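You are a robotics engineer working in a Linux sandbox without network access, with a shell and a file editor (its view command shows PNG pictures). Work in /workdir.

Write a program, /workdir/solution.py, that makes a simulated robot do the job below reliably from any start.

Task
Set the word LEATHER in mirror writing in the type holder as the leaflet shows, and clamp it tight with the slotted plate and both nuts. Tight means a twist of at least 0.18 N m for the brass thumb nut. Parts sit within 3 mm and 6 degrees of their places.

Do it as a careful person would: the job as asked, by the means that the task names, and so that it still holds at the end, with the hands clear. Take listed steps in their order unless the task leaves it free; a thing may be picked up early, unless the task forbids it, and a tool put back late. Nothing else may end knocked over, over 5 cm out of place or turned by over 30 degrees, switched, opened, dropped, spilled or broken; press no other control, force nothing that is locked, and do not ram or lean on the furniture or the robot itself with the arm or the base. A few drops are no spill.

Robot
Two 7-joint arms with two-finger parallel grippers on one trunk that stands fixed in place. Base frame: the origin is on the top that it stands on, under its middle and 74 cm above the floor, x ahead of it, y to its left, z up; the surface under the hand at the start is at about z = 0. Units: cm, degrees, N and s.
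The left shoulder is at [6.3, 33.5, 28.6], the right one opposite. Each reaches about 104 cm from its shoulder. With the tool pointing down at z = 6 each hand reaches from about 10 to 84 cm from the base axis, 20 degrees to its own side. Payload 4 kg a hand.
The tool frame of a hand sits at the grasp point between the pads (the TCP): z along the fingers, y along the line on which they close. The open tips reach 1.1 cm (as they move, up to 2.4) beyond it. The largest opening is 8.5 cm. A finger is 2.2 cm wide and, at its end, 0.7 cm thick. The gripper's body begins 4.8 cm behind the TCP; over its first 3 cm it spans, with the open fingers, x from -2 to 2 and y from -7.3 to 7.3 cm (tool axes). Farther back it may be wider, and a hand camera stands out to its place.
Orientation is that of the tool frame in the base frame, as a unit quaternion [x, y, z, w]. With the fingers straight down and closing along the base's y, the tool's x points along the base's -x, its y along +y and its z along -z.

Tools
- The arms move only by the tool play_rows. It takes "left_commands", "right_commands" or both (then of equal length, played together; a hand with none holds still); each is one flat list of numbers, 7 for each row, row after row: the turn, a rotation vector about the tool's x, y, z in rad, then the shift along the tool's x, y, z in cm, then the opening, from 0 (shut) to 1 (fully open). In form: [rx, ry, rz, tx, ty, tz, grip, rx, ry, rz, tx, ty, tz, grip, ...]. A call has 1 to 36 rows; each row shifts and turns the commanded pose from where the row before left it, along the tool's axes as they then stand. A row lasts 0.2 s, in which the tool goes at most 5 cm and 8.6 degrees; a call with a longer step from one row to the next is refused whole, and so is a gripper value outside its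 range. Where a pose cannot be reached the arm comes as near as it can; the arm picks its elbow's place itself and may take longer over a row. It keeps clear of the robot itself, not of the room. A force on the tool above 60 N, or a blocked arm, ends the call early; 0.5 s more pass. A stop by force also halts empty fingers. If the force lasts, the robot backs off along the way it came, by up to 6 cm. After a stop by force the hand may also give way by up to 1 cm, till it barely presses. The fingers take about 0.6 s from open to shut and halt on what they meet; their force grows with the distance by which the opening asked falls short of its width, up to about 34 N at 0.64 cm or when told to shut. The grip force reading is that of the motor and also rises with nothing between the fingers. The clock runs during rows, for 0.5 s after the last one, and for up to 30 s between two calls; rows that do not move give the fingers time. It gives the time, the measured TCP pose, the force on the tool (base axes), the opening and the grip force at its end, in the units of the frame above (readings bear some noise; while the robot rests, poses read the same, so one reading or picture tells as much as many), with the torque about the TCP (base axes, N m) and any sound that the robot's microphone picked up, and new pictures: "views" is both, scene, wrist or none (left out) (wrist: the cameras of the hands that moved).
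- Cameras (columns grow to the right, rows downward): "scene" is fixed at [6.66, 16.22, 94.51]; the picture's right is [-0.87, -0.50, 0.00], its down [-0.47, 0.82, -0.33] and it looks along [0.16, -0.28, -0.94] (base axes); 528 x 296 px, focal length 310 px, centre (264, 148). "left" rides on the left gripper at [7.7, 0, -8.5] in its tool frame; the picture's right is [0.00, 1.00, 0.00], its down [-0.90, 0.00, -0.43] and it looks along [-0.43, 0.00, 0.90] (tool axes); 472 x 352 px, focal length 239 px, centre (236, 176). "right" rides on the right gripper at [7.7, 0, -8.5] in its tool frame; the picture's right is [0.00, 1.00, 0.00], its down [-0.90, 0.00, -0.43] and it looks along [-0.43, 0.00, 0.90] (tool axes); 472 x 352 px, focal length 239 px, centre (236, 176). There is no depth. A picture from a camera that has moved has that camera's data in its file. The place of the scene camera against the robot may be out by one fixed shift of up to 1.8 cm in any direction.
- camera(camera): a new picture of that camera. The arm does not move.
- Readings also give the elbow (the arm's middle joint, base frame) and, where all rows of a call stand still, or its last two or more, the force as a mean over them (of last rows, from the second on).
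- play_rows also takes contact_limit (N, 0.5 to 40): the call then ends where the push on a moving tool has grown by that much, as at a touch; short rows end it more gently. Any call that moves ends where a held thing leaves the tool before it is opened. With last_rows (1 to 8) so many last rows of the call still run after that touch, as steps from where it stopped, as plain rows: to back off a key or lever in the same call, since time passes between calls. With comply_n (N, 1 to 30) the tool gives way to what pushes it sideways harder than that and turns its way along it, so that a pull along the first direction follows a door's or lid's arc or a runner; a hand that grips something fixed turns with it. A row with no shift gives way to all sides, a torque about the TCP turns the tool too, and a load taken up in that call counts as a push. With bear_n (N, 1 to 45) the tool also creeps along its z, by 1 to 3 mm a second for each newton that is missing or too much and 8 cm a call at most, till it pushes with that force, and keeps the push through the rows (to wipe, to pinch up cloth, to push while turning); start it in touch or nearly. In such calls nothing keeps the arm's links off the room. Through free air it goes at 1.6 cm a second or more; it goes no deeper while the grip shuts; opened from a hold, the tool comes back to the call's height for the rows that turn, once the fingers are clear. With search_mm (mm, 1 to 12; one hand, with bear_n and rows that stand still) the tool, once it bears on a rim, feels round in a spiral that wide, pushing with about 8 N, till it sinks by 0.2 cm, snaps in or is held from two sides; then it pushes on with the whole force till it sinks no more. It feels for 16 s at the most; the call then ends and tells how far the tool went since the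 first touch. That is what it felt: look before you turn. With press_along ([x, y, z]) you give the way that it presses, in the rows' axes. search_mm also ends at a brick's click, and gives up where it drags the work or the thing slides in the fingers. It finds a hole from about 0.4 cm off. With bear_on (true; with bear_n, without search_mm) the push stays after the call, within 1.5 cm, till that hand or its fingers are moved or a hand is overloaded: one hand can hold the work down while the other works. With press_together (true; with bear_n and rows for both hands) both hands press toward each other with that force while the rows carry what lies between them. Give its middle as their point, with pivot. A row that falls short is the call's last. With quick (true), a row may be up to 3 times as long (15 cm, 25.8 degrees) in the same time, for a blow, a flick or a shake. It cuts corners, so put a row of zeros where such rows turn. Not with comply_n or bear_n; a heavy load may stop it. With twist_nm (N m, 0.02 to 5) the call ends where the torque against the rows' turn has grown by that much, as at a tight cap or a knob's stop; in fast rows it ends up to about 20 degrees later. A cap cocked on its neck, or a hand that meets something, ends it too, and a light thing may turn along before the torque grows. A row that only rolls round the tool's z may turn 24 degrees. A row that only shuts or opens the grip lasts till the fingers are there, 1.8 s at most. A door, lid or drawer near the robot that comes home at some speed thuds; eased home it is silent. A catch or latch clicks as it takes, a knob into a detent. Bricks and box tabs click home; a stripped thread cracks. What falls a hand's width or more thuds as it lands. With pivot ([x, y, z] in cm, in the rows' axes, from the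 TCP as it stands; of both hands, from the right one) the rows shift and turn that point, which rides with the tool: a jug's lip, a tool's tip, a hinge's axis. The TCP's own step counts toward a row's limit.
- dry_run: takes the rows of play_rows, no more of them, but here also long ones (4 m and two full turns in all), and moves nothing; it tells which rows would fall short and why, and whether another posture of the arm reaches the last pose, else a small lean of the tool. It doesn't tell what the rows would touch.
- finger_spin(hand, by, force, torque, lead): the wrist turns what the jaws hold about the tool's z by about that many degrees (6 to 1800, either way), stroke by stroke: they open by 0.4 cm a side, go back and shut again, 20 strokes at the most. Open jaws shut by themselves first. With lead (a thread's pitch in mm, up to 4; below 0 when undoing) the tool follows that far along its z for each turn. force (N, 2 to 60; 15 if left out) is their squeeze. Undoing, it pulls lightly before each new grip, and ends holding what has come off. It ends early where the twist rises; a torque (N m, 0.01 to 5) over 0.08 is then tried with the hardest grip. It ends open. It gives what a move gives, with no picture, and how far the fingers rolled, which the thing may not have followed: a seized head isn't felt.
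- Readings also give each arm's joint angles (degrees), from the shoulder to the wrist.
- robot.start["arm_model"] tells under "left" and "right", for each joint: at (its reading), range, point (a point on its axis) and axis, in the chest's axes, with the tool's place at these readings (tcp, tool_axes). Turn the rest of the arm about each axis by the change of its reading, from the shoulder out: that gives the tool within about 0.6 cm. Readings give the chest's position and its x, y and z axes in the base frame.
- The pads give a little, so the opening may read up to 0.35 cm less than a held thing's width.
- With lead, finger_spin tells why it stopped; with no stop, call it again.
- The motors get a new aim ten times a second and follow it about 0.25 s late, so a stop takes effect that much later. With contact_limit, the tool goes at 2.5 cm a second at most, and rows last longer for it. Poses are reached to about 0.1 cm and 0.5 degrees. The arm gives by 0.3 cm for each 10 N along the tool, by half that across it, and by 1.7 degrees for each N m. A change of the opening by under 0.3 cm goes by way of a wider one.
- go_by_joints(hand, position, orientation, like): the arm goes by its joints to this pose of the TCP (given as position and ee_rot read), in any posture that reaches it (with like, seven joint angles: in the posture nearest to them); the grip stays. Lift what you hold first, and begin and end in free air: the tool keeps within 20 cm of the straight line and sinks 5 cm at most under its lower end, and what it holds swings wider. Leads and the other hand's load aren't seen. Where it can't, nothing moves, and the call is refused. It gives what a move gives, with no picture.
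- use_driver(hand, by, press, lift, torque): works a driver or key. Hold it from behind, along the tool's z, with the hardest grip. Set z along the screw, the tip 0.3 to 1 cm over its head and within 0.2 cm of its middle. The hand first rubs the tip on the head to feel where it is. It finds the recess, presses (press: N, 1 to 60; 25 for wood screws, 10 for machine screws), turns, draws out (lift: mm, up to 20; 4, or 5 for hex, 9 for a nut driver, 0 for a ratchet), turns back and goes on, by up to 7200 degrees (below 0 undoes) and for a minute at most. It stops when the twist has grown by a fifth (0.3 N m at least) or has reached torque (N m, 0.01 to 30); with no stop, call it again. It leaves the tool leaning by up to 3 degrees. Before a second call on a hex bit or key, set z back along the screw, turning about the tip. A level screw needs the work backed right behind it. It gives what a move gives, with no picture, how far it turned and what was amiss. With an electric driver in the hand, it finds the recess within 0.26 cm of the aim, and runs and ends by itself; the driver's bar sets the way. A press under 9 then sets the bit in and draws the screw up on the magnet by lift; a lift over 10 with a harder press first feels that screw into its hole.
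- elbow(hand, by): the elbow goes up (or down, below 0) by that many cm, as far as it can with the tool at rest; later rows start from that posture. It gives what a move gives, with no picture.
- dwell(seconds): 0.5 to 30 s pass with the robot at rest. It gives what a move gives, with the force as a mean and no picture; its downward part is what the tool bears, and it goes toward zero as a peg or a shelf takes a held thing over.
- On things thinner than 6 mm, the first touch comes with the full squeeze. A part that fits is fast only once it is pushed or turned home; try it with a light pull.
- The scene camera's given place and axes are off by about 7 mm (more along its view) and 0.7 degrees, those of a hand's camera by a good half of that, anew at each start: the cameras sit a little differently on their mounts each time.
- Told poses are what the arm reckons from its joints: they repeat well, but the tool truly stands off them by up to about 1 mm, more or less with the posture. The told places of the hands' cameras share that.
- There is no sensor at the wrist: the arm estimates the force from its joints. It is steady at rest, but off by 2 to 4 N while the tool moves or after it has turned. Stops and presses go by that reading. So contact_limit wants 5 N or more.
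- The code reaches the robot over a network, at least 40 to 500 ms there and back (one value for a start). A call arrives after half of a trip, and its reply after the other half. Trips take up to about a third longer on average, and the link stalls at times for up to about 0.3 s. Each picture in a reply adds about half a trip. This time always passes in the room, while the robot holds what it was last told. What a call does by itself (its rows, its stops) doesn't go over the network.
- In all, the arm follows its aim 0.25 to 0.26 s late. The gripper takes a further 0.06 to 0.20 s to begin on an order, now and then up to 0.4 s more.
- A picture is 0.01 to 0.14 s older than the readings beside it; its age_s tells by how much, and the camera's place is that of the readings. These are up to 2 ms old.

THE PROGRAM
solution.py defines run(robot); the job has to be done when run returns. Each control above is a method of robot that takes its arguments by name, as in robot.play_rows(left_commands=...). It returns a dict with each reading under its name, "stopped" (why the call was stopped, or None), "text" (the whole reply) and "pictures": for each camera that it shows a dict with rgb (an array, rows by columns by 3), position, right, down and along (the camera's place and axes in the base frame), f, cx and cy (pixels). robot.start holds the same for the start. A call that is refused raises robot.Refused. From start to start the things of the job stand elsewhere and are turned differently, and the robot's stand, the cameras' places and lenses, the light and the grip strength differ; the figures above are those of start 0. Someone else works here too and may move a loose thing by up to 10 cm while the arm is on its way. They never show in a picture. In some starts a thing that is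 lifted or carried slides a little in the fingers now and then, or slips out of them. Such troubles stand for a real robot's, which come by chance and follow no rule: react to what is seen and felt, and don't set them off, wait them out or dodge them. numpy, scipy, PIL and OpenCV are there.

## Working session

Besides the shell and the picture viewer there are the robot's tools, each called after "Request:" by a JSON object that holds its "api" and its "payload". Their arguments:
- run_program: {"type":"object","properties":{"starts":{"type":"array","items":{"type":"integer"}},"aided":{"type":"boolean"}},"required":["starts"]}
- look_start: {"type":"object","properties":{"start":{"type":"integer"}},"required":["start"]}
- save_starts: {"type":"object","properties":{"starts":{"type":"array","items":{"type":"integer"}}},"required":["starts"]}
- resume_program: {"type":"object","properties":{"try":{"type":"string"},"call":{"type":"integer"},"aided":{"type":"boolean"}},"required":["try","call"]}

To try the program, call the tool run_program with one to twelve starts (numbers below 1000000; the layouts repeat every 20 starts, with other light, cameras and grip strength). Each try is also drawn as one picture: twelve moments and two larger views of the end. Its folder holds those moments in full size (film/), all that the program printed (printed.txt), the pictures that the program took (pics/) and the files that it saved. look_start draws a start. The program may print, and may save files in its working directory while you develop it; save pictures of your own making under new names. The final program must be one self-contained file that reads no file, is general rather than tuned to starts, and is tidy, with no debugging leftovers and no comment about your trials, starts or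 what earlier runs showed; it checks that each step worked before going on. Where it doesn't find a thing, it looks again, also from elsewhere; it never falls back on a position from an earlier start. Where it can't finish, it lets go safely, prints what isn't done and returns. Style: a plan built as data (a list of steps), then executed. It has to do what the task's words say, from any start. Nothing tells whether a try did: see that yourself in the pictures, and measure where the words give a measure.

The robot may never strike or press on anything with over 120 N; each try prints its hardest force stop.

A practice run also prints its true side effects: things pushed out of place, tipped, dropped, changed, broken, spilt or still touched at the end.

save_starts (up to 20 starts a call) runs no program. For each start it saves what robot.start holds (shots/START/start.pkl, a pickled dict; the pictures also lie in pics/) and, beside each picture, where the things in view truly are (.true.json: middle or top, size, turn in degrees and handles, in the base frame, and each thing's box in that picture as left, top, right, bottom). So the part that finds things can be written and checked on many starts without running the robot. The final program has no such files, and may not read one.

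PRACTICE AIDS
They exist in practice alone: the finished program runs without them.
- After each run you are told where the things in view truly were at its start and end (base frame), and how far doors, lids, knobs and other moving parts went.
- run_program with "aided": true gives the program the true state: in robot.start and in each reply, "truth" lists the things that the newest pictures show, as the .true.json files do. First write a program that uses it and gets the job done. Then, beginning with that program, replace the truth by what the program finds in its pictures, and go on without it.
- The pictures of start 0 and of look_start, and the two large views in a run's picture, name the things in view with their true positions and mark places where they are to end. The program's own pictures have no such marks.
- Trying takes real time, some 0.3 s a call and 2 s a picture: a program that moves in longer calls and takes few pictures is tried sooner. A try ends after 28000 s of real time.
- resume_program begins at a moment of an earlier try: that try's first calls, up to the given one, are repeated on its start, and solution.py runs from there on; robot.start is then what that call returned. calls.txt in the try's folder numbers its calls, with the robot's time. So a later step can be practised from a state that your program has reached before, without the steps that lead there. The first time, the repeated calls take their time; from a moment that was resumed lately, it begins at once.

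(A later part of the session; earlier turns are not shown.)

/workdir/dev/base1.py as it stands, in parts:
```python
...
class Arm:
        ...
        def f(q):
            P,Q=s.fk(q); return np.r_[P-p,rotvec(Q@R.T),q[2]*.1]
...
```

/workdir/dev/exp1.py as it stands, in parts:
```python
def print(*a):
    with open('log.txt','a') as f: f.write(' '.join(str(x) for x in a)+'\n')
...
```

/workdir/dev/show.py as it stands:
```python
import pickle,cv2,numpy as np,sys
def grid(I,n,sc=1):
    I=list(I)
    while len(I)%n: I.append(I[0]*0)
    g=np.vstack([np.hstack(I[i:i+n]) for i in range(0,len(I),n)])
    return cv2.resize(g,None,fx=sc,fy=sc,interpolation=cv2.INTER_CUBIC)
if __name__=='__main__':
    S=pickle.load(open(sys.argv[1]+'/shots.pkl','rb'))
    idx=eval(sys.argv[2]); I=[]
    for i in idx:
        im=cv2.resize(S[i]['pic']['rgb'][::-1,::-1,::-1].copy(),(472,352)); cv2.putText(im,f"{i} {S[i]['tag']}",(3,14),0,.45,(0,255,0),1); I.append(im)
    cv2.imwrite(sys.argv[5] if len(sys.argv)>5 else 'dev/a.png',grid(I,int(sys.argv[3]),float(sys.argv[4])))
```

```bash
cd /workdir && for s in 1 0 9; do echo == $s; grep -E "MOVED|STOP|stopped|snap .* (gripped|carried|above|in|on) " runs/009_start$s/log.txt | sed -e "s/letter //g; s/ type//g; s/err .*\] \[(/ [(/" | python -c "
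import sys,re
for l in sys.stdin:
    m=re.match(r'\s*snap (\d+) (\w+) (\w+) tcp (\[.*?\])\s+(\[\(.*)',l)
    if m:
        T=eval(m[5]); print(m[1],m[2],m[3],m[4],[t[1:] for t in T if t[0]==m[3] or (len(m[3])>1 and t[0].endswith(m[3]))])
    else: print(l[:330].rstrip())
"; done
```

```text
== 1
2 gripped l [ 40.76 -15.28   3.47] [([40.9, -15.9, 1.4], -82.0, 0)]
3 carried l [29.85  0.98  8.9 ] [([30.0, 0.4, 6.8], -90.0, 1)]
4 above l [29.88  0.71  5.98] [([30.0, 0.1, 3.9], -90.0, 1)]
5 in l [29.93  0.7   5.06] [([30.0, 0.1, 3.0], -90.0, 1)]
9 gripped e [ 34.25 -11.9    3.4 ] [([34.2, -12.5, 1.4], -105.0, 0)]
10 carried e [29.88  2.23  8.92] [([30.0, 1.6, 6.9], -90.0, 0)]
11 above e [29.87  1.95  5.87] [([30.0, 1.3, 3.9], -90.0, 0)]
12 in e [29.86  1.96  5.02] [([30.0, 1.4, 3.0], -90.0, 0)]
16 gripped a [ 43.69 -19.53   3.44] [([44.1, -19.8, 1.4], -39.0, 0)]
17 carried a [29.89  3.52  8.92] [([30.0, 3.0, 6.9], -90.0, 0)]
18 above a [29.85  3.25  5.96] [([30.0, 2.8, 3.9], -90.0, 0)]
19 in a [29.83  3.21  5.03] [([30.0, 2.8, 3.0], -90.0, 0)]
STOP stopped in row 13 (right hand): the arm was blocked (upper arm on something outside); the commanded pose is now the measured one
right None [ 52. -30.  60.] err [-0.86  4.93 -3.13] [ 6.31  6.15 -8.09] q [ 67.  -8.  43.  76.  18.  72. -29.] elb [  5. -38.  70.] t 87.0 ['the right upper arm leant on something, up to 28 N', 'stops so far: 1', 'stopped in row 13 (right hand): the arm was blocked (upper arm on something outside); the commanded pose is now the
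24 gripped t [42.86 19.04  3.85] [([43.2, 18.5, 1.4], -54.0, 0)]
25 carried t [29.92  5.49  8.96] [([29.9, 4.9, 6.5], -90.0, 1)]
26 above t [29.97  5.14  5.93] [([29.9, 4.5, 3.5], -90.0, 0)]
  lin [30.    4.88  5.1 ] {'contact_limit': 8} t 107.6 p [29.98  5.15  5.41] F [0.8 0.  1.8] T [-0.02 -0.06  0.05] w 1.8 g 25.5 ['the right upper arm leant on something, up to 12 N', 'stops so far: 1', "stopped in row 6 (left hand): the force on the tool changed by as much as was asked; the commanded pose now lies on the row's l
27 in t [30.01  5.12  5.48] [([30.0, 4.5, 3.0], -90.0, 0)]
31 gripped h [23.2  18.87  3.42] [([23.6, 18.8, 1.4], -2.0, 0)]
32 carried h [29.93  6.68  8.94] [([30.0, 6.2, 6.9], -90.0, 0)]
33 above h [29.93  6.34  5.93] [([30.0, 5.9, 3.9], -90.0, 0)]
34 in h [29.97  6.39  5.02] [([30.0, 5.9, 3.0], -90.0, 0)]
38 gripped e [ 29.01 -11.94   3.43] [([29.6, -12.0, 1.4], 1.0, 0)]
39 carried e [29.98  8.3   8.9 ] [([30.1, 7.7, 6.9], -90.0, 0)]
40 above e [29.97  8.04  5.91] [([30.1, 7.5, 3.9], -90.0, 0)]
41 in e [29.97  8.03  5.01] [([30.0, 7.4, 3.0], -90.0, 0)]
45 gripped r [24.22 -7.14  3.51] [([24.3, -6.8, 1.4], 86.0, 0)]
46 carried r [29.99  9.7   8.85] [([30.1, 9.2, 6.7], -90.0, 0)]
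47 above r [29.95  9.33  5.92] [([30.0, 8.8, 3.8], -90.0, 0)]
48 in r [29.95  9.37  5.12] [([30.0, 8.8, 3.0], -90.0, 0)]
STOP stopped in row 13 (right hand): the arm was blocked (upper arm on something outside); the commanded pose is now the measured one
right None [ 52. -30.  60.] err [-0.8   8.25 -4.42] [  8.4    7.81 -12.79] q [ 97.  -9.  62.  76.  27.  75. -44.] elb [  7. -39.  70.] t 197.9 ['the right upper arm leant on something, up to 100 N', 'hardest press of base, trunk or arm so far: 98 N', 'stops so far: 2', 'stopped in row 13 (right hand): the arm was blocked (upper
MOVED {'name': 'slotted plate', 'centre': [37.0, 23.5, 1.7], 'size': [20.0, 4.0, 0.5], 'yaw': 0.0, 'tilt': 0, 'foot_top_z': [1.4, 1.9]} {'name': 'slotted plate', 'centre': [35.9, 22.6, 1.7], 'size': [20.0, 4.0, 0.5], 'yaw': 4.0, 'tilt': 0, 'foot_top_z': [1.4, 1.9]}
53 gripped plate [35.78 22.57  3.74] [([35.9, 22.6, 1.7], 4.0, 0)]
54 carried plate [29.93  4.44 10.13] [([29.9, 4.4, 8.0], -90.0, 0)]
55 above plate [29.83  4.5   7.04] [([29.8, 4.4, 5.0], -91.0, 0)]
  lin [30.   4.5  4.5] {'contact_limit': 8} t 220.3 p [29.92  4.51  6.5 ] F [-0.7 -0.4 -1.9] T [ 0.12 -0.08  0.05] w 4.0 g 25.9 ['hardest press of base, trunk or arm so far: 98 N', 'stops so far: 2', "stopped in row 8 (left hand): the force on the tool changed by as much as was asked; the commanded pose now lies on the row's lin
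56 in plate [29.92  4.48  6.56] [([29.9, 4.4, 4.5], -91.0, 0)]
60 gripped nut [ 21.33 -25.27   2.72] [([21.3, -25.3, 0.6], 111.0, 1)]
61 carried nut [30.   -4.08 10.07] [([30.0, -4.1, 7.9], 111.0, 1)]
62 above nut [30.17 -4.3   7.18] [([30.1, -4.3, 5.0], 112.0, 1)]
  lin [30.  -4.1  5.2] {'contact_limit': 6} t 242.2 p [30.23 -4.43  7.14] F [1.1 0.8 3. ] T [-0.01  0.   -0.1 ] w 2.41 g 25.3 ['hardest press of base, trunk or arm so far: 98 N', 'stops so far: 2', "stopped in row 6 (left hand): the force on the tool changed by as much as was asked; the commanded pose now lies on the row's line,
63 on nut [30.27 -4.44  7.2 ] [([30.3, -4.5, 5.1], 112.0, 6)]
  spin t 305.5 p [30.43 -4.1   7.2 ] F [0.8 0.1 4.5] T [-0.62  0.3  -0.21] w 3.71 g 0.1 ['hardest press of base, trunk or arm so far: 98 N', 'stops so far: 2', 'fingers rolled: 900.0', 'strokes: 6'] {'stopped': None, 'time': 305.5, 'hardest press of base, trunk or arm so far': '98 N', 'stops so far': 2, 'fingers rolled': 900.0,
  spin t 377.2 p [30.39 -4.15  7.54] F [ 0.4 -0.2  4.6] T [-0.46  0.19 -0.19] w 3.71 g 0.1 ['hardest press of base, trunk or arm so far: 98 N', 'stops so far: 2', 'fingers rolled: 900.0', 'strokes: 6'] {'stopped': None, 'time': 377.2, 'hardest press of base, trunk or arm so far': '98 N', 'stops so far': 2, 'fingers rolled': 900.
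  spin t 422.3 p [30.48 -4.12  7.52] F [1.2 0.9 0.1] T [-0.02  0.18 -0.2 ] w 0.0 g 19.8 ['hardest press of base, trunk or arm so far: 98 N', 'stops so far: 2', 'fingers rolled: 360.0', 'strokes: 3', 'stopped: the grip shut on nothing'] {'stopped': 'the grip shut on nothing', 'time': 422.3, 'hardest press of base, trunk or arm so
70 gripped nut [17.9   0.32  2.59] [([17.9, 0.3, 0.6], -142.0, 1)]
71 carried nut [29.99 13.1  10.  ] [([30.0, 13.1, 8.0], -172.0, 2)]
72 above nut [29.96 13.11  6.67] [([29.9, 13.2, 4.7], -172.0, 2)]
  lin [30.  13.1  5.2] {'contact_limit': 6} t 440.8 p [30.02 13.09  5.9 ] F [ 1.3 -0.2  0.5] T [ 0.05  0.09 -0.06] w 2.55 g 25.8 ['hardest press of base, trunk or arm so far: 98 N', 'stops so far: 2', "stopped in row 11 (left hand): the force on the tool changed by as much as was asked; the commanded pose now lies on the row's l
73 on nut [30.03 13.08  5.96] [([30.0, 13.1, 3.9], -172.0, 0)]
  spin t 504.2 p [30.   13.03  5.66] F [ 1.2 -0.2  4. ] T [-0.54  0.34 -0.17] w 3.83 g 0.0 ['hardest press of base, trunk or arm so far: 98 N', 'stops so far: 2', 'fingers rolled: 900.0', 'strokes: 6'] {'stopped': None, 'time': 504.2, 'hardest press of base, trunk or arm so far': '98 N', 'stops so far': 2, 'fingers rolled': 900.
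  spin t 564.0 p [29.98 13.11  5.54] F [ 0.9 -0.7  3.5] T [-0.53  0.32 -0.14] w 3.83 g 0.0 ['hardest press of base, trunk or arm so far: 98 N', 'stops so far: 2', 'fingers rolled: 720.0', 'strokes: 5'] {'stopped': None, 'time': 564.0, 'hardest press of base, trunk or arm so far': '98 N', 'stops so far': 2, 'fingers rolled': 720.
  spin t 626.2 p [30.   13.13  5.44] F [ 1.  -0.7  0. ] T [-0.09  0.04 -0.24] w 3.65 g 0.0 ['hardest press of base, trunk or arm so far: 98 N', 'stops so far: 2', 'fingers rolled: 553.0', 'strokes: 6', 'stopped: the twist at the wrist rose to the torque asked for'] {'stopped': 'the twist at the wrist rose to the torque asked for
== 0
2 gripped l [ 22.77 -25.15   3.52] [([22.9, -25.7, 1.4], -76.0, 0)]
3 carried l [24.98  0.82  9.05] [([25.0, 0.2, 6.9], -90.0, 0)]
4 above l [24.98  0.58  5.98] [([25.0, 0.0, 3.9], -90.0, 0)]
5 in l [24.98  0.55  5.12] [([25.0, 0.0, 3.0], -90.0, 0)]
9 gripped e [ 39.02 -25.21   3.45] [([39.0, -25.7, 1.4], -81.0, 0)]
10 carried e [25.1   2.05  9.02] [([25.1, 1.6, 7.0], -90.0, 0)]
11 above e [25.11  1.78  6.06] [([25.1, 1.3, 4.0], -90.0, 0)]
12 in e [25.06  1.74  5.12] [([25.0, 1.3, 3.0], -90.0, 0)]
16 gripped a [ 29.3  -11.14   3.49] [([29.2, -11.5, 1.4], -95.0, 0)]
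17 carried a [25.17  3.31  8.98] [([25.2, 3.0, 6.9], -90.0, 0)]
18 above a [25.09  3.15  6.01] [([25.1, 2.8, 3.9], -90.0, 0)]
19 in a [25.08  3.14  5.1 ] [([25.0, 2.8, 3.0], -90.0, 0)]
23 gripped t [39.97 21.22  3.52] [([39.8, 21.6, 1.4], 116.0, 0)]
24 carried t [24.96  5.19  9.03] [([25.0, 4.7, 6.9], -90.0, 0)]
25 above t [25.    4.86  6.01] [([25.0, 4.4, 3.9], -89.0, 0)]
26 in t [24.95  4.87  5.13] [([25.0, 4.4, 3.0], -89.0, 0)]
30 gripped h [ 36.88 -15.89   3.48] [([37.2, -16.1, 1.4], -32.0, 0)]
31 carried h [25.04  6.61  8.96] [([25.0, 6.2, 6.9], -90.0, 0)]
32 above h [25.06  6.29  6.01] [([25.0, 5.9, 3.9], -90.0, 0)]
33 in h [25.12  6.3   5.08] [([25.0, 5.9, 3.0], -90.0, 1)]
STOP stopped in row 13 (right hand): the arm was blocked (upper arm on something outside); the commanded pose is now the measured one
right None [ 52. -30.  60.] err [-0.82  5.51 -3.02] [ 6.85  6.24 -8.67] q [ 70.  -8.  44.  76.  19.  73. -31.] elb [  5. -38.  70.] t 153.5 ['the right upper arm leant on something, up to 30 N', 'stops so far: 1', 'stopped in row 13 (right hand): the arm was blocked (upper arm on something outside); the commanded pose is now the
38 gripped e [ 21.61 -12.02   3.64] [([21.6, -11.7, 1.4], 95.0, 0)]
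STOP stopped in row 11 (left hand): the held thing left the tool; the commanded pose is now the measured one
left None [25.    8.24  9.  ] err [ -0.86 -11.94   0.68] [  -0.24    0.28 -105.17] q [103.  43.  61. 112. -47.  55.  -3.] elb [ 0.  5. 59.] t 167.5 ['the right upper arm leant on something, up to 8 N', 'stops so far: 1', 'stopped in row 11 (left hand): the held thing left the tool; the commanded pose is now the measured one']
  snap 40 carried e tcp [24.15 -3.69  9.68] err [ 0.01  0.   -0.  ] [ 0.01 -0.   -0.03] []
  lin [25.    8.24  6.1 ] {'contact_limit': 8} t 173.4 p [24.98  6.52  6.76] F [0.3 0.2 2.4] T [-0.06 -0.06  0.  ] w 0.0 g 23.4 ['the right upper arm leant on something, up to 5 N', 'stops so far: 1', "stopped in row 9 (left hand): the force on the tool changed by as much as was asked; the commanded pose now lies on the row's li
41 above e [24.96  8.08  6.71] []
  lin [25.    7.94  5.1 ] {'contact_limit': 8} t 175.7 p [24.96  7.98  6.7 ] F [-1.   1.5  0.4] T [-0.1   0.02 -0.08] w 0.0 g 27.3 ['the right upper arm leant on something, up to 5 N', 'stops so far: 1', "stopped in row 1 (left hand): the force on the tool changed by as much as was asked; the commanded pose now lies on the row's
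42 in e [24.93  7.99  6.75] []
46 gripped r [ 18.21 -21.99   3.47] [([17.9, -22.4, 1.4], -138.0, 0)]
47 carried r [25.03  9.47  8.97] [([25.1, 8.9, 6.9], -90.0, 0)]
48 above r [25.05  9.17  6.04] [([25.1, 8.6, 4.0], -90.0, 0)]
49 in r [25.02  9.19  5.12] [([25.1, 8.6, 3.0], -90.0, 0)]
53 gripped plate [24.96 21.95  4.18] [([24.7, 22.8, 1.6], 10.0, 0)]
  snap 54 carried plate tcp [24.86  4.86 10.12] err [-0.14  0.36  0.12] [ 0.47  0.01 -0.13] []
55 above plate [24.88  4.79  7.08] []
  lin [25.   4.5  4.5] {'contact_limit': 8} t 223.2 p [24.78  4.92  6.72] F [-0.2  2.1  1.6] T [-0.28  0.11 -0.03] w 0.0 g 24.2 ['stops so far: 1', "stopped in row 6 (right hand): the force on the tool changed by as much as was asked; the commanded pose now lies on the row's line, as far along as the tool got"]
56 in plate [24.87  4.87  6.66] []
STOP stopped in row 12 (right hand): the arm was blocked (upper arm on something outside); the commanded pose is now the measured one
right None [ 52. -30.  60.] err [-3.29 11.55 -6.19] [ 14.37  12.47 -18.9 ] q [108. -10.  66.  76.  28.  80. -58.] elb [  9. -39.  70.] t 231.6 ['the right upper arm leant on something, up to 32 N', 'stops so far: 2', 'stopped in row 12 (right hand): the arm was blocked (upper arm on something outside); the commanded pose is now
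61 gripped nut [ 17.26 -15.86   2.61] [([17.3, -15.9, 0.6], 67.0, 2)]
62 carried nut [24.9  -4.04 10.07] [([25.0, -4.1, 8.0], 67.0, 2)]
63 above nut [24.92 -4.    6.75] [([25.0, -4.1, 4.7], 67.0, 2)]
  lin [25.  -4.1  5.2] {'contact_limit': 6} t 251.6 p [24.99 -4.05  5.94] F [-0.4 -0.1 -0.7] T [ 0.02 -0.07  0.09] w 2.41 g 33.7 ['stops so far: 2', "stopped in row 13 (left hand): the force on the tool changed by as much as was asked; the commanded pose now lies on the row's line, as far along as the tool got"]
64 on nut [24.95 -4.04  5.98] [([25.0, -4.1, 3.9], 67.0, 0)]
  spin t 314.8 p [25.   -4.1   5.72] F [3.5 8.1 2.9] T [-1.03  0.77 -0.11] w 3.74 g 0.0 ['stops so far: 2', 'fingers rolled: 910.0', 'strokes: 6'] {'stopped': None, 'time': 314.8, 'stops so far': 2, 'fingers rolled': 910.0, 'strokes': 6}
  spin t 387.3 p [25.01 -4.16  5.63] F [3.  7.8 4. ] T [-1.02  0.61  0.01] w 3.74 g 0.1 ['stops so far: 2', 'fingers rolled: 900.0', 'strokes: 6'] {'stopped': None, 'time': 387.3, 'stops so far': 2, 'fingers rolled': 900.0, 'strokes': 6}
  spin t 427.6 p [25.06 -4.14  5.59] F [1.7 4.7 1.3] T [-0.54  0.32 -0.08] w 3.63 g 0.0 ['stops so far: 2', 'fingers rolled: 335.0', 'strokes: 4', 'stopped: the twist at the wrist rose to the torque asked for'] {'stopped': 'the twist at the wrist rose to the torque asked for', 'time': 427.6, 'stops so far': 2, 'fingers rolled':
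  lin [18.4 -0.1  2.6] {} t 438.6 p [18.59 -0.25  3.5 ] F [-1.6  1.5  2.6] T [-0.15 -0.08 -0.12] w 0.0 g 21.2 ['stops so far: 3, the hardest at 60 N', 'stopped in row 1 (left hand): the force on the tool passed its limit at 60 N (the readings are from after the stop); the commanded pose is now the measured one']
71 gripped nut [18.55 -0.21  3.51] [([17.7, -0.8, 0.5], -174.0, 0)]
  snap 72 carried nut tcp [25.06 13.09 10.03] err [ 0.06 -0.01  0.03] [-0.1  -0.15  0.05] []
  snap 73 above nut tcp [25.06 13.08  6.69] err [ 0.06 -0.02 -0.01] [ 0.06 -0.11  0.12] []
  lin [25.  13.1  5.2] {'contact_limit': 6} t 446.2 p [25.06 13.09  6.25] F [0.5 0.1 2.1] T [ 0.08  0.16 -0.08] w 0.0 g 21.8 ['stops so far: 3, the hardest at 60 N', "stopped in row 7 (left hand): the force on the tool changed by as much as was asked; the commanded pose now lies on the row's line, as far along as the tool got"]
  snap 74 on nut tcp [25.02 13.1   6.28] err [0. 0. 0.] [ 0.   -0.01 -0.  ] []
  spin t 448.9 p [25.07 13.08  6.25] F [ 0.6 -0.3  1.4] T [ 0.11  0.16 -0.07] w 0.0 g 21.0 ['stops so far: 3, the hardest at 60 N', 'fingers rolled: 0.0', 'strokes: 0', 'stopped: the jaws are shut, and hold nothing'] {'stopped': 'the jaws are shut, and hold nothing', 'time': 448.9, 'stops so far': '3, the hardest at 60 N', 'fing
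== 9
2 gripped l [18.96  8.05  3.52] [([19.0, 7.4, 1.4], -83.0, 0)]
3 carried l [29.97  0.95  9.05] [([30.0, 0.3, 6.9], -90.0, 0)]
4 above l [30.06  0.62  6.11] [([30.0, 0.0, 4.0], -90.0, 0)]
5 in l [30.04  0.64  5.16] [([30.0, 0.0, 3.0], -90.0, 0)]
9 gripped e [36.1  18.5   3.57] [([35.7, 18.2, 1.4], -146.0, 0)]
10 carried e [29.98  2.09  9.09] [([30.0, 1.6, 6.9], -90.0, 0)]
11 above e [29.96  1.78  6.14] [([30.0, 1.3, 4.0], -90.0, 0)]
12 in e [30.02  1.85  5.25] [([30.0, 1.4, 3.1], -90.0, 0)]
16 gripped a [ 26.07 -15.36   3.62] [([26.2, -15.0, 1.4], 77.0, 0)]
17 carried a [30.04  3.51  9.18] [([30.0, 3.2, 6.9], -90.0, 0)]
18 above a [30.    3.17  6.15] [([30.0, 2.8, 3.9], -90.0, 0)]
19 in a [29.96  3.18  5.22] [([30.0, 2.8, 3.0], -90.0, 0)]
23 gripped t [25.81 11.65  4.66] [([25.5, 11.2, 1.5], -125.0, 4)]
24 carried t [29.98  5.22  9.04] [([29.9, 4.7, 5.9], -90.0, 3)]
25 above t [30.09  4.99  6.17] [([30.0, 4.4, 3.0], -90.0, 4)]
  lin [30.    4.88  5.1 ] {'contact_limit': 8} t 108.3 p [29.98  4.93  6.07] F [-0.4 -0.1  0.2] T [-0.1  -0.04  0.11] w 1.79 g 40.6 ["stopped in row 5 (left hand): the force on the tool changed by as much as was asked; the commanded pose now lies on the row's line, as far along as the tool got"]
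26 in t [30.03  4.96  6.11] [([30.0, 4.4, 3.0], -90.0, 1)]
30 gripped h [20.99 -1.34  3.55] [([21.1, -0.9, 1.4], 80.0, 0)]
31 carried h [29.97  6.62  9.07] [([30.0, 6.1, 6.9], -90.0, 0)]
32 above h [29.95  6.35  6.09] [([29.9, 5.8, 3.9], -90.0, 0)]
33 in h [29.97  6.26  5.19] [([30.0, 5.8, 3.0], -90.0, 0)]
37 gripped e [ 33.89 -19.98   3.44] [([33.9, -20.3, 1.4], -90.0, 0)]
38 carried e [29.85  8.02  8.87] [([29.9, 7.6, 6.8], -90.0, 0)]
39 above e [29.94  7.66  5.92] [([30.0, 7.3, 3.9], -90.0, 0)]
40 in e [29.91  7.64  5.01] [([30.0, 7.3, 3.0], -90.0, 0)]
44 gripped r [ 41.05 -17.14   3.42] [([41.1, -17.3, 1.4], -86.0, 0)]
45 carried r [29.78  9.37  8.84] [([29.8, 9.2, 6.8], -90.0, 0)]
46 above r [29.91  9.01  5.91] [([29.9, 8.9, 3.9], -90.0, 0)]
47 in r [29.92  9.02  5.03] [([29.9, 8.9, 3.0], -90.0, 0)]
51 gripped plate [27.29 28.95  3.46] [([27.5, 29.2, 1.7], 33.0, 0)]
52 carried plate [29.87  4.23  9.87] [([29.9, 4.1, 8.0], -90.0, 0)]
53 above plate [29.9   4.26  6.78] [([29.9, 4.2, 5.0], -90.0, 0)]
  lin [30.   4.5  4.5] {'contact_limit': 8} t 195.7 p [29.94  4.35  6.43] F [-0.1 -3.4 -1.3] T [0.45 0.02 0.04] w 4.0 g 41.1 ["stopped in row 7 (right hand): the force on the tool changed by as much as was asked; the commanded pose now lies on the row's line, as far along as the tool got"]
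54 in plate [29.92  4.34  6.38] [([29.9, 4.2, 4.6], -90.0, 1)]
58 gripped nut [15.73 12.81  2.61] [([15.8, 13.0, 0.6], 113.0, 1)]
59 carried nut [29.97 -4.25 10.13] [([30.0, -4.1, 8.1], 113.0, 1)]
60 above nut [29.91 -4.24  7.04] [([30.0, -4.1, 5.0], 113.0, 1)]
  lin [30.  -4.1  5.2] {'contact_limit': 6} t 215.9 p [29.97 -4.14  7.08] F [-1.2 -1.3  2.7] T [ 0.09 -0.14 -0.05] w 2.4 g 40.8 ["stopped in row 4 (right hand): the force on the tool changed by as much as was asked; the commanded pose now lies on the row's line, as far along as the tool got"]
61 on nut [29.93 -4.23  7.05] [([30.0, -4.1, 5.0], 113.0, 1)]
  spin t 280.4 p [29.94 -4.09  7.28] F [-3.7  3.  -2.7] T [-0.3  -0.86 -0.61] w 3.6 g 0.0 ['fingers rolled: 980.0', 'strokes: 6'] {'stopped': None, 'time': 280.4, 'fingers rolled': 980.0, 'strokes': 6}
  spin t 349.0 p [29.83 -3.96  7.85] F [ 0.4 -0.5 -0.9] T [0.07 0.1  0.17] w 0.0 g 32.9 ['fingers rolled: 720.0', 'strokes: 5', 'stopped: the grip shut on nothing'] {'stopped': 'the grip shut on nothing', 'time': 349.0, 'fingers rolled': 720.0, 'strokes': 5}
67 gripped nut [ 36.94 -12.34   2.64] [([37.0, -12.2, 0.6], -81.0, 1)]
68 carried nut [29.88 13.1  10.01] [([29.9, 13.2, 7.9], -21.0, 1)]
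69 above nut [30.02 13.14  7.06] [([30.0, 13.3, 5.0], -21.0, 1)]
  lin [30.  13.1  5.2] {'contact_limit': 6} t 364.8 p [30.11 13.33  7.31] F [-1.7 -1.1  4.1] T [ 0.01 -0.17 -0.08] w 2.4 g 41.1 ["stopped in row 5 (right hand): the force on the tool changed by as much as was asked; the commanded pose now lies on the row's line, as far along as the tool got"]
70 on nut [30.08 13.22  7.3 ] [([30.1, 13.4, 5.2], -21.0, 1)]
  spin t 388.3 p [30.1  13.02  7.04] F [ 1.4 -2.4  0.9] T [0.29 0.21 0.3 ] w 0.0 g 32.7 ['fingers rolled: 230.0', 'strokes: 2', 'stopped: the grip shut on nothing'] {'stopped': 'the grip shut on nothing', 'time': 388.3, 'fingers rolled': 230.0, 'strokes': 2}
```

```bash
cd /workdir && grep -B7 -A1 "passed its limit" runs/009_start0/log.txt | cut -c1-260; grep -B9 "held thing left" runs/009_start0/log.txt | cut -c1-260 | head -11; python dev/show.py runs/009_start10 "[42,43,44,45,46,47,48,49,52,53,54,55]" 3 1 dev/a.png; python dev/show.py runs/009_start10 "[56,57,58,59,60,61,64,65,70,76,77,78]" 3 1 dev/b.png
```

```text
  snap 68 set nut tcp [24.98 -4.1  10.6 ] err [-0.08  0.03 -0.03] [-0.02 -0.01 -0.01] []
NUT left {'name': 'brass thumb nut', 'centre': [18.4, -0.1, 0.6], 'size': [2.6, 2.6, 1.1], 'yaw': 171.0, 'tilt': 0, 'foot_top_z': [0.0, 1.1]}
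left None [18.4 -0.1  9. ] err [0. 0. 0.] [0. 0. 0.] q [ 59.  27. -13. 121.  11.  33. -20.] elb [16. 17. 66.] t 434.5 ['stops so far: 2']
  snap 69 hover nut tcp [18.39 -0.09  8.95] err [-0.01  0.01 -0.05] [-0.18  0.01 -0.31] []
left None [18.4 -0.1  6. ] err [0. 0. 0.] [0. 0. 0.] q [ 61.  31. -11. 123.  13.  27. -21.] elb [17. 14. 65.] t 435.6 ['stops so far: 2']
  snap 70 low nut tcp [18.36 -0.06  5.96] err [-0.04  0.04 -0.04] [-0.11  0.03 -0.41] []
  lin [18.4 -0.1  2.6] {} t 437.3 p [18.34 -0.1   3.19] F [-2.5  2.6 16.5] T [ 0.3  -0.39  0.1 ] w 4.07 g 1.5 ['stops so far: 2']
  lin [18.4 -0.1  2.6] {} t 438.6 p [18.59 -0.25  3.5 ] F [-1.6  1.5  2.6] T [-0.15 -0.08 -0.12] w 0.0 g 21.2 ['stops so far: 3, the hardest at 60 N', 'stopped in row 1 (left hand): the force on the tool passed its limit at 60 N (the readings are from after th
  snap 71 gripped nut tcp [18.55 -0.21  3.51] err [ 0.01  0.01 -0.  ] [-0.02  0.01  0.  ] [('brass thumb nut', [17.7, -0.8, 0.5], -174.0, 0)]
TYPE e left {'name': 'letter e type', 'centre': [21.9, -11.6, 1.4], 'size': [1.3, 2.4, 2.8], 'yaw': 95.0, 'tilt': 0, 'foot_top_z': [0.0, 2.8]}
left None [ 21.9 -11.6  11. ] err [0. 0. 0.] [0. 0. 0.] q [ 98.  40.  43.  99. -33.  55.  44.] elb [ 3.  6. 60.] t 159.1 ['the right upper arm leant on something, up to 6 N', 'stops so far: 1']
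  snap 36 hover e tcp [ 21.54 -11.48  11.09] err [-0.36  0.12  0.09] [ 0.04  0.42 -0.22] []
left None [ 21.95 -12.15   6.5 ] err [0. 0. 0.] [0. 0. 0.] q [ 96.  45.  41. 100. -37.  50.  47.] elb [ 4.  3. 58.] t 160.2 ['the right upper arm leant on something, up to 6 N', 'stops so far: 1']
  snap 37 low e tcp [ 21.57 -12.04   6.58] err [-0.38  0.11  0.08] [ 0.07  0.43 -0.22] []
  lin [ 21.95 -12.15   3.5 ] {} t 161.7 p [ 21.66 -12.02   3.6 ] F [ 1.1 -1.1  0.3] T [0.07 0.12 0.05] w 3.4 g 0.0 ['the right upper arm leant on something, up to 5 N', 'stops so far: 1']
  lin [ 21.95 -12.15   3.5 ] {} t 162.9 p [ 21.66 -12.02   3.62] F [ 2.  -0.5  1. ] T [-0.05  0.28  0.  ] w 1.81 g 34.0 ['the right upper arm leant on something, up to 4 N', 'stops so far: 1']
  snap 38 gripped e tcp [ 21.61 -12.02   3.64] err [-0.34  0.13  0.14] [ 0.01  0.45 -0.2 ] [('letter e type', [21.6, -11.7, 1.4], 95.0, 0)]
  lin [ 21.95 -12.15  10.  ] {} t 164.8 p [ 21.65 -12.06  10.11] F [1.5 0.5 0. ] T [-0.04  0.25 -0.15] w 1.81 g 33.8 ['the right upper arm leant on something, up to 5 N', 'stops so far: 1']
STOP stopped in row 11 (left hand): the held thing left the tool; the commanded pose is now the measured one
left None [25.    8.24  9.  ] err [ -0.86 -11.94   0.68] [  -0.24    0.28 -105.17] q [103.  43.  61. 112. -47.  55.  -3.] elb [ 0.  5. 59.] t 167.5 ['the right upper arm leant on something, up to 8 N', 'stops so far: 1', 'stopped in row 11 (left hand): the hel
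```

View /workdir/dev/a.png

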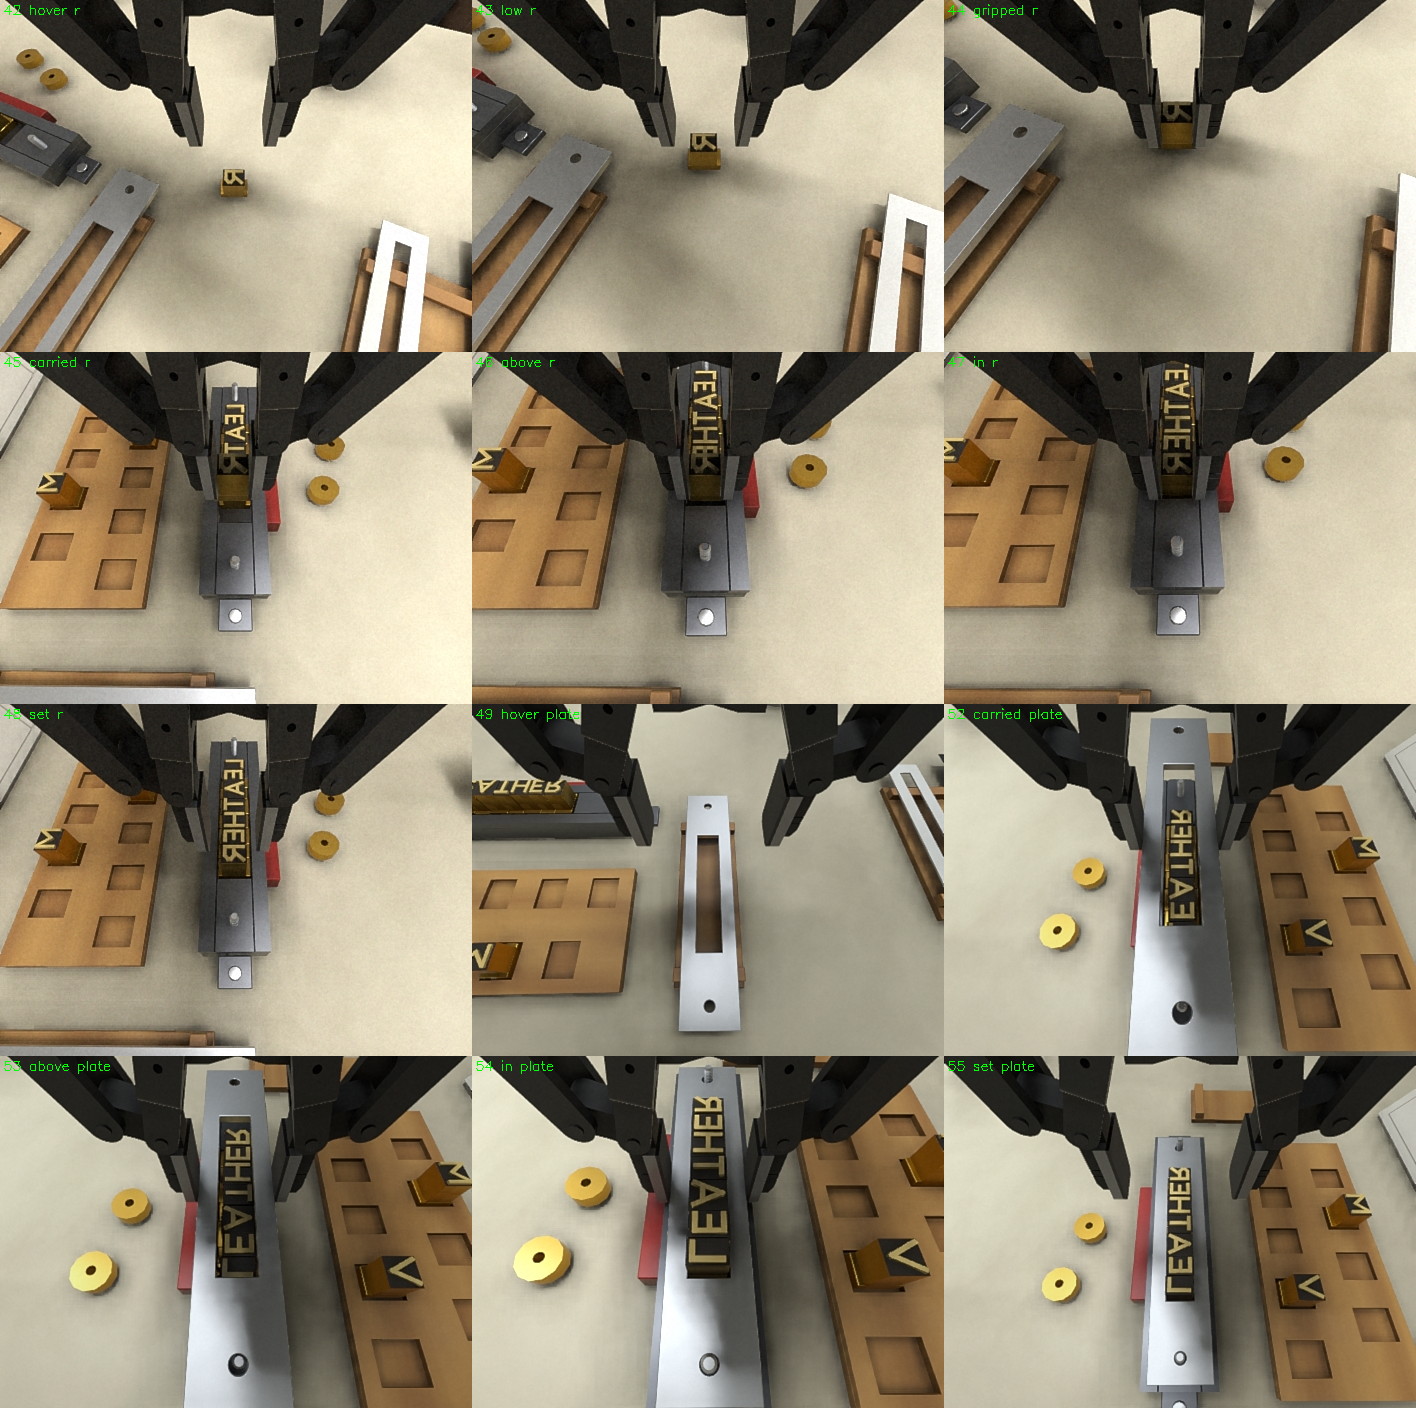

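View /workdir/dev/b.png

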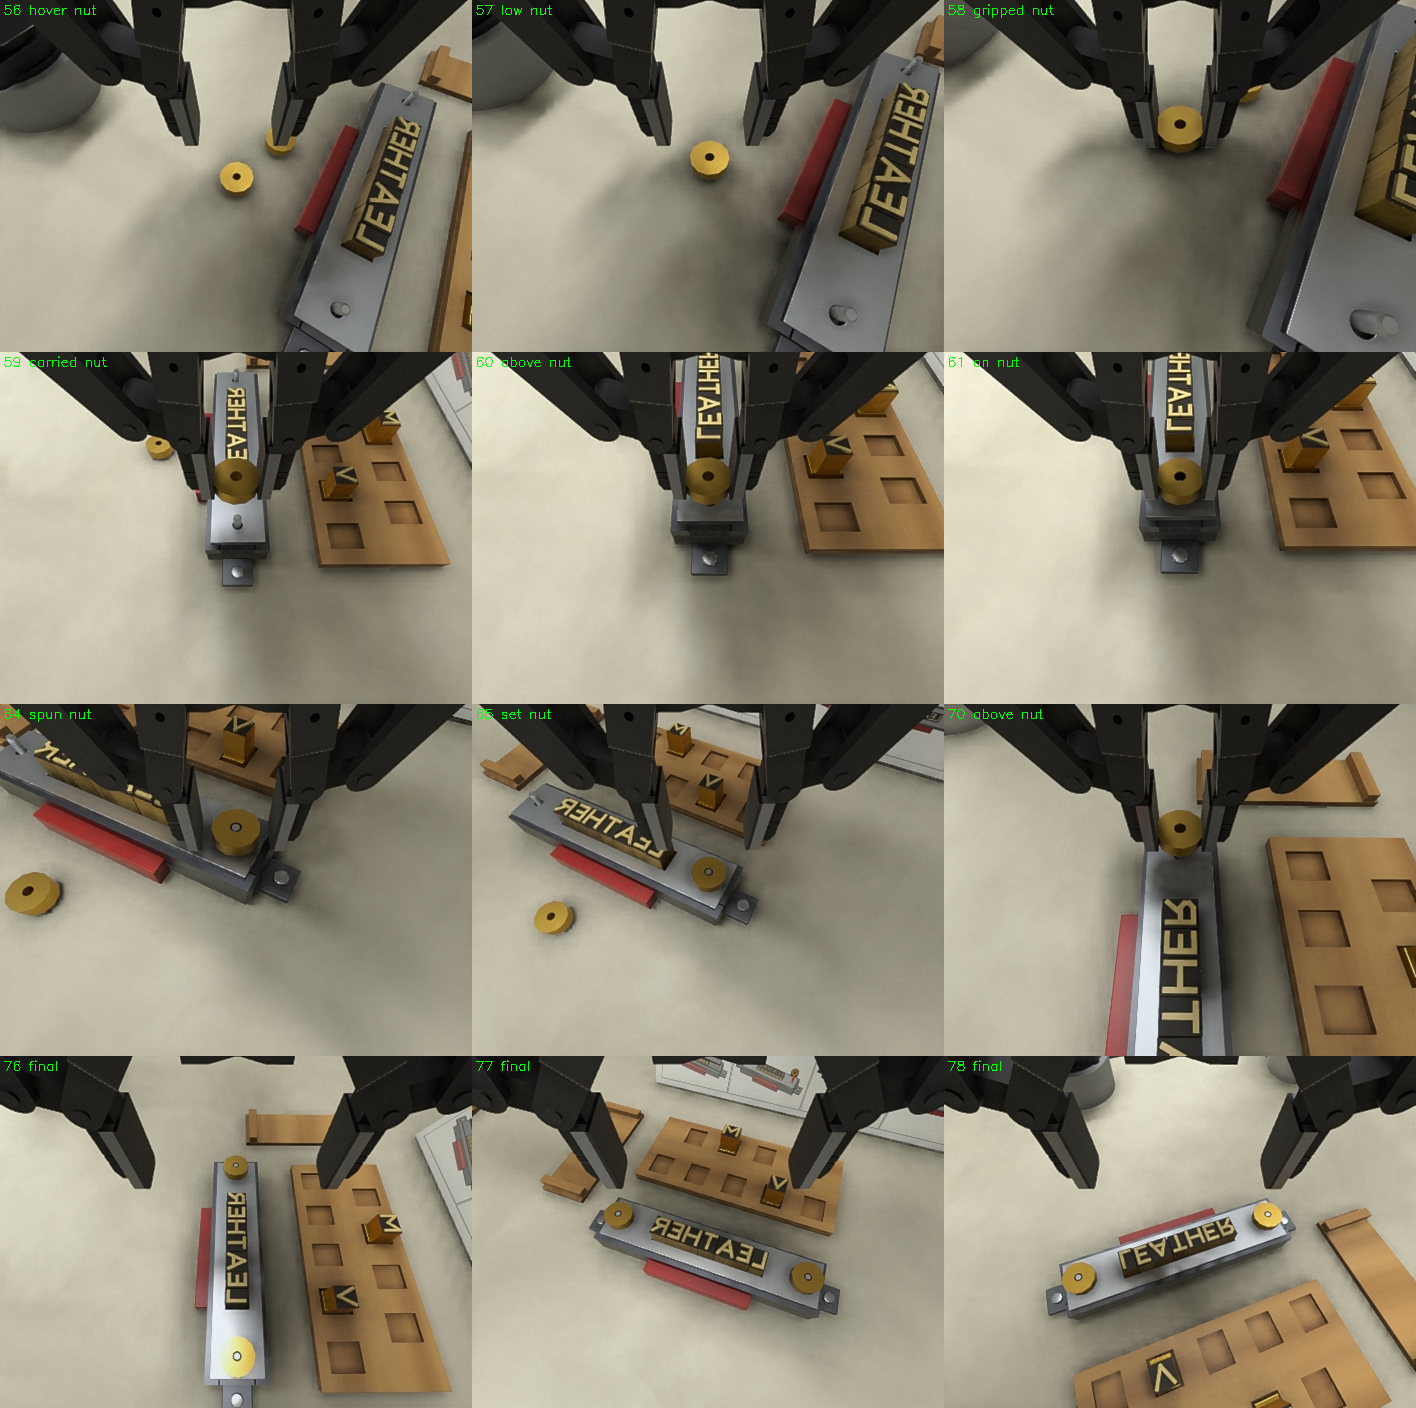

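```bash
cd /workdir
grep -n "finger_spin" runs/009_start10/calls.txt | head; head -5 runs/009_start10/calls.txt | cut -c1-200
cat > solution.py <<'EOF'
import numpy as np
def run(robot):
    h='left'
    def show(tag,r,pic=True):
        t=robot.camera(camera='scene')['truth'] if pic else []
        extra=[l for l in r['text'].split('\n') if not l.startswith(('left_','right_','time','chest')) and 'allow a turn' not in l]
        t=robot.camera(camera='left')['truth'] if pic and not any('nut' in u['name'] and u['centre'][2]>2 for u in t) else t
        with open('log.txt','a') as f: f.write(f"{tag} t {r['time']} z {r[h+'_position'][2]} q7 {r[h+'_joint angles'][6]} F {np.round(r[h+'_force'],1)} T {np.round(r[h+'_torque'],3)} w {r[h+'_grip_width']} g {r[h+'_grasp_force']} {[(u['centre'][2],u['yaw']) for u in t if 'nut' in u['name'] and u['centre'][2]>2]} {extra}\n")
    show('start',robot.start)
    still=lambda g:[0,0,0,0,0,0,g]*3
    for k in range(5):
        show('open',robot.play_rows(left_commands=still(.45)+[0,0,-np.radians(20),0,0,0,.45]*(3 if k==0 else 6)+still(.45)),False)
        show('shut',robot.play_rows(left_commands=still(0)),False)
        n=2 if k<2 else 12
        for i in range(n):
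            show(f'turn{k}.{i}',robot.play_rows(left_commands=[0,0,np.radians(5),0,0,0,0]*(24//n)+still(0)))
EOF
```

```text
181:181 309.4 s finger_spin
183:183 381.3 s finger_spin
185:185 432.9 s finger_spin
204:204 512.4 s finger_spin
206:206 584.3 s finger_spin
208:208 643.7 s finger_spin
1 8.1 s go_by_joints
2 15.4 s go_by_joints
3 15.5 s camera
4 18.8 s play_rows
5 23.8 s play_rows
```

Request:
{"api": "resume_program", "payload": {"try": "009_start10", "call": 183, "aided": true}}

```text
start 10: the program ran to its end; ended at 489 s after 91 calls; force stops 0; side effects: ty nut0 is still touched; picture: runs/010_start10/film.png
truly, at the start (base frame, cm): letter l type middle [39.6, 34.2, 1.4], turned 92.0 degrees; letter e type middle [38.2, -23.4, 1.4], turned 133.0 degrees; letter a type middle [21.4, -20.4, 1.4], turned -86.0 degrees; letter t type middle [18.7, 11.2, 1.4], turned -91.0 degrees; letter h type middle [35.8, 29.9, 1.4], turned -25.0 degrees; letter e type middle [35.6, -12.8, 1.4], turned -55.0 degrees; letter r type middle [26.1, 29.9, 1.4], turned -156.0 degrees; slotted plate middle [38.9, 22.2, 1.7], turned -1.0 degrees; brass thumb nut middle [20.8, 0.8, 0.6], turned 144.0 degrees; brass thumb nut middle [22.3, 5.8, 0.6], turned -178.0 degrees; black zip middle [34.0, 50.3, 1.7], turned 0.0 degrees; white stiffener frame middle [34.0, 43.7, 1.5], turned 0.0 degrees; letter v type middle [38.8, 0.1, 2.0], turned -90.0 degrees; zip rest middle [34.0, 47.0, 0.7], turned -90.0 degrees; letter m type middle [44.2, 6.7, 2.0], turned -90.0 degrees; type board middle [41.5, 4.5, 0.5], turned -90.0 degrees
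truly, at the end (base frame, cm): letter l type middle [30.0, 0.0, 3.0], turned -90.0 degrees; letter e type middle [30.0, 1.3, 3.0], turned -90.0 degrees; letter a type middle [30.0, 2.8, 3.0], turned -90.0 degrees; letter t type middle [30.0, 4.4, 3.0], turned -90.0 degrees; letter h type middle [30.0, 5.9, 3.0], turned -90.0 degrees; letter e type middle [30.0, 7.3, 3.0], turned -90.0 degrees; letter r type middle [30.0, 8.8, 3.0], turned -90.0 degrees; slotted plate middle [30.0, 4.4, 2.5], turned -90.0 degrees; brass thumb nut middle [22.3, 5.8, 0.6], turned -178.0 degrees; type board middle [41.5, 4.5, 0.5], turned -90.0 degrees; letter m type middle [44.2, 6.7, 2.0], turned -90.0 degrees; plate rest middle [38.9, 22.2, 0.7], turned -91.0 degrees; leaflet middle [62.6, -0.1, 13.3], turned -90.0 degrees
```

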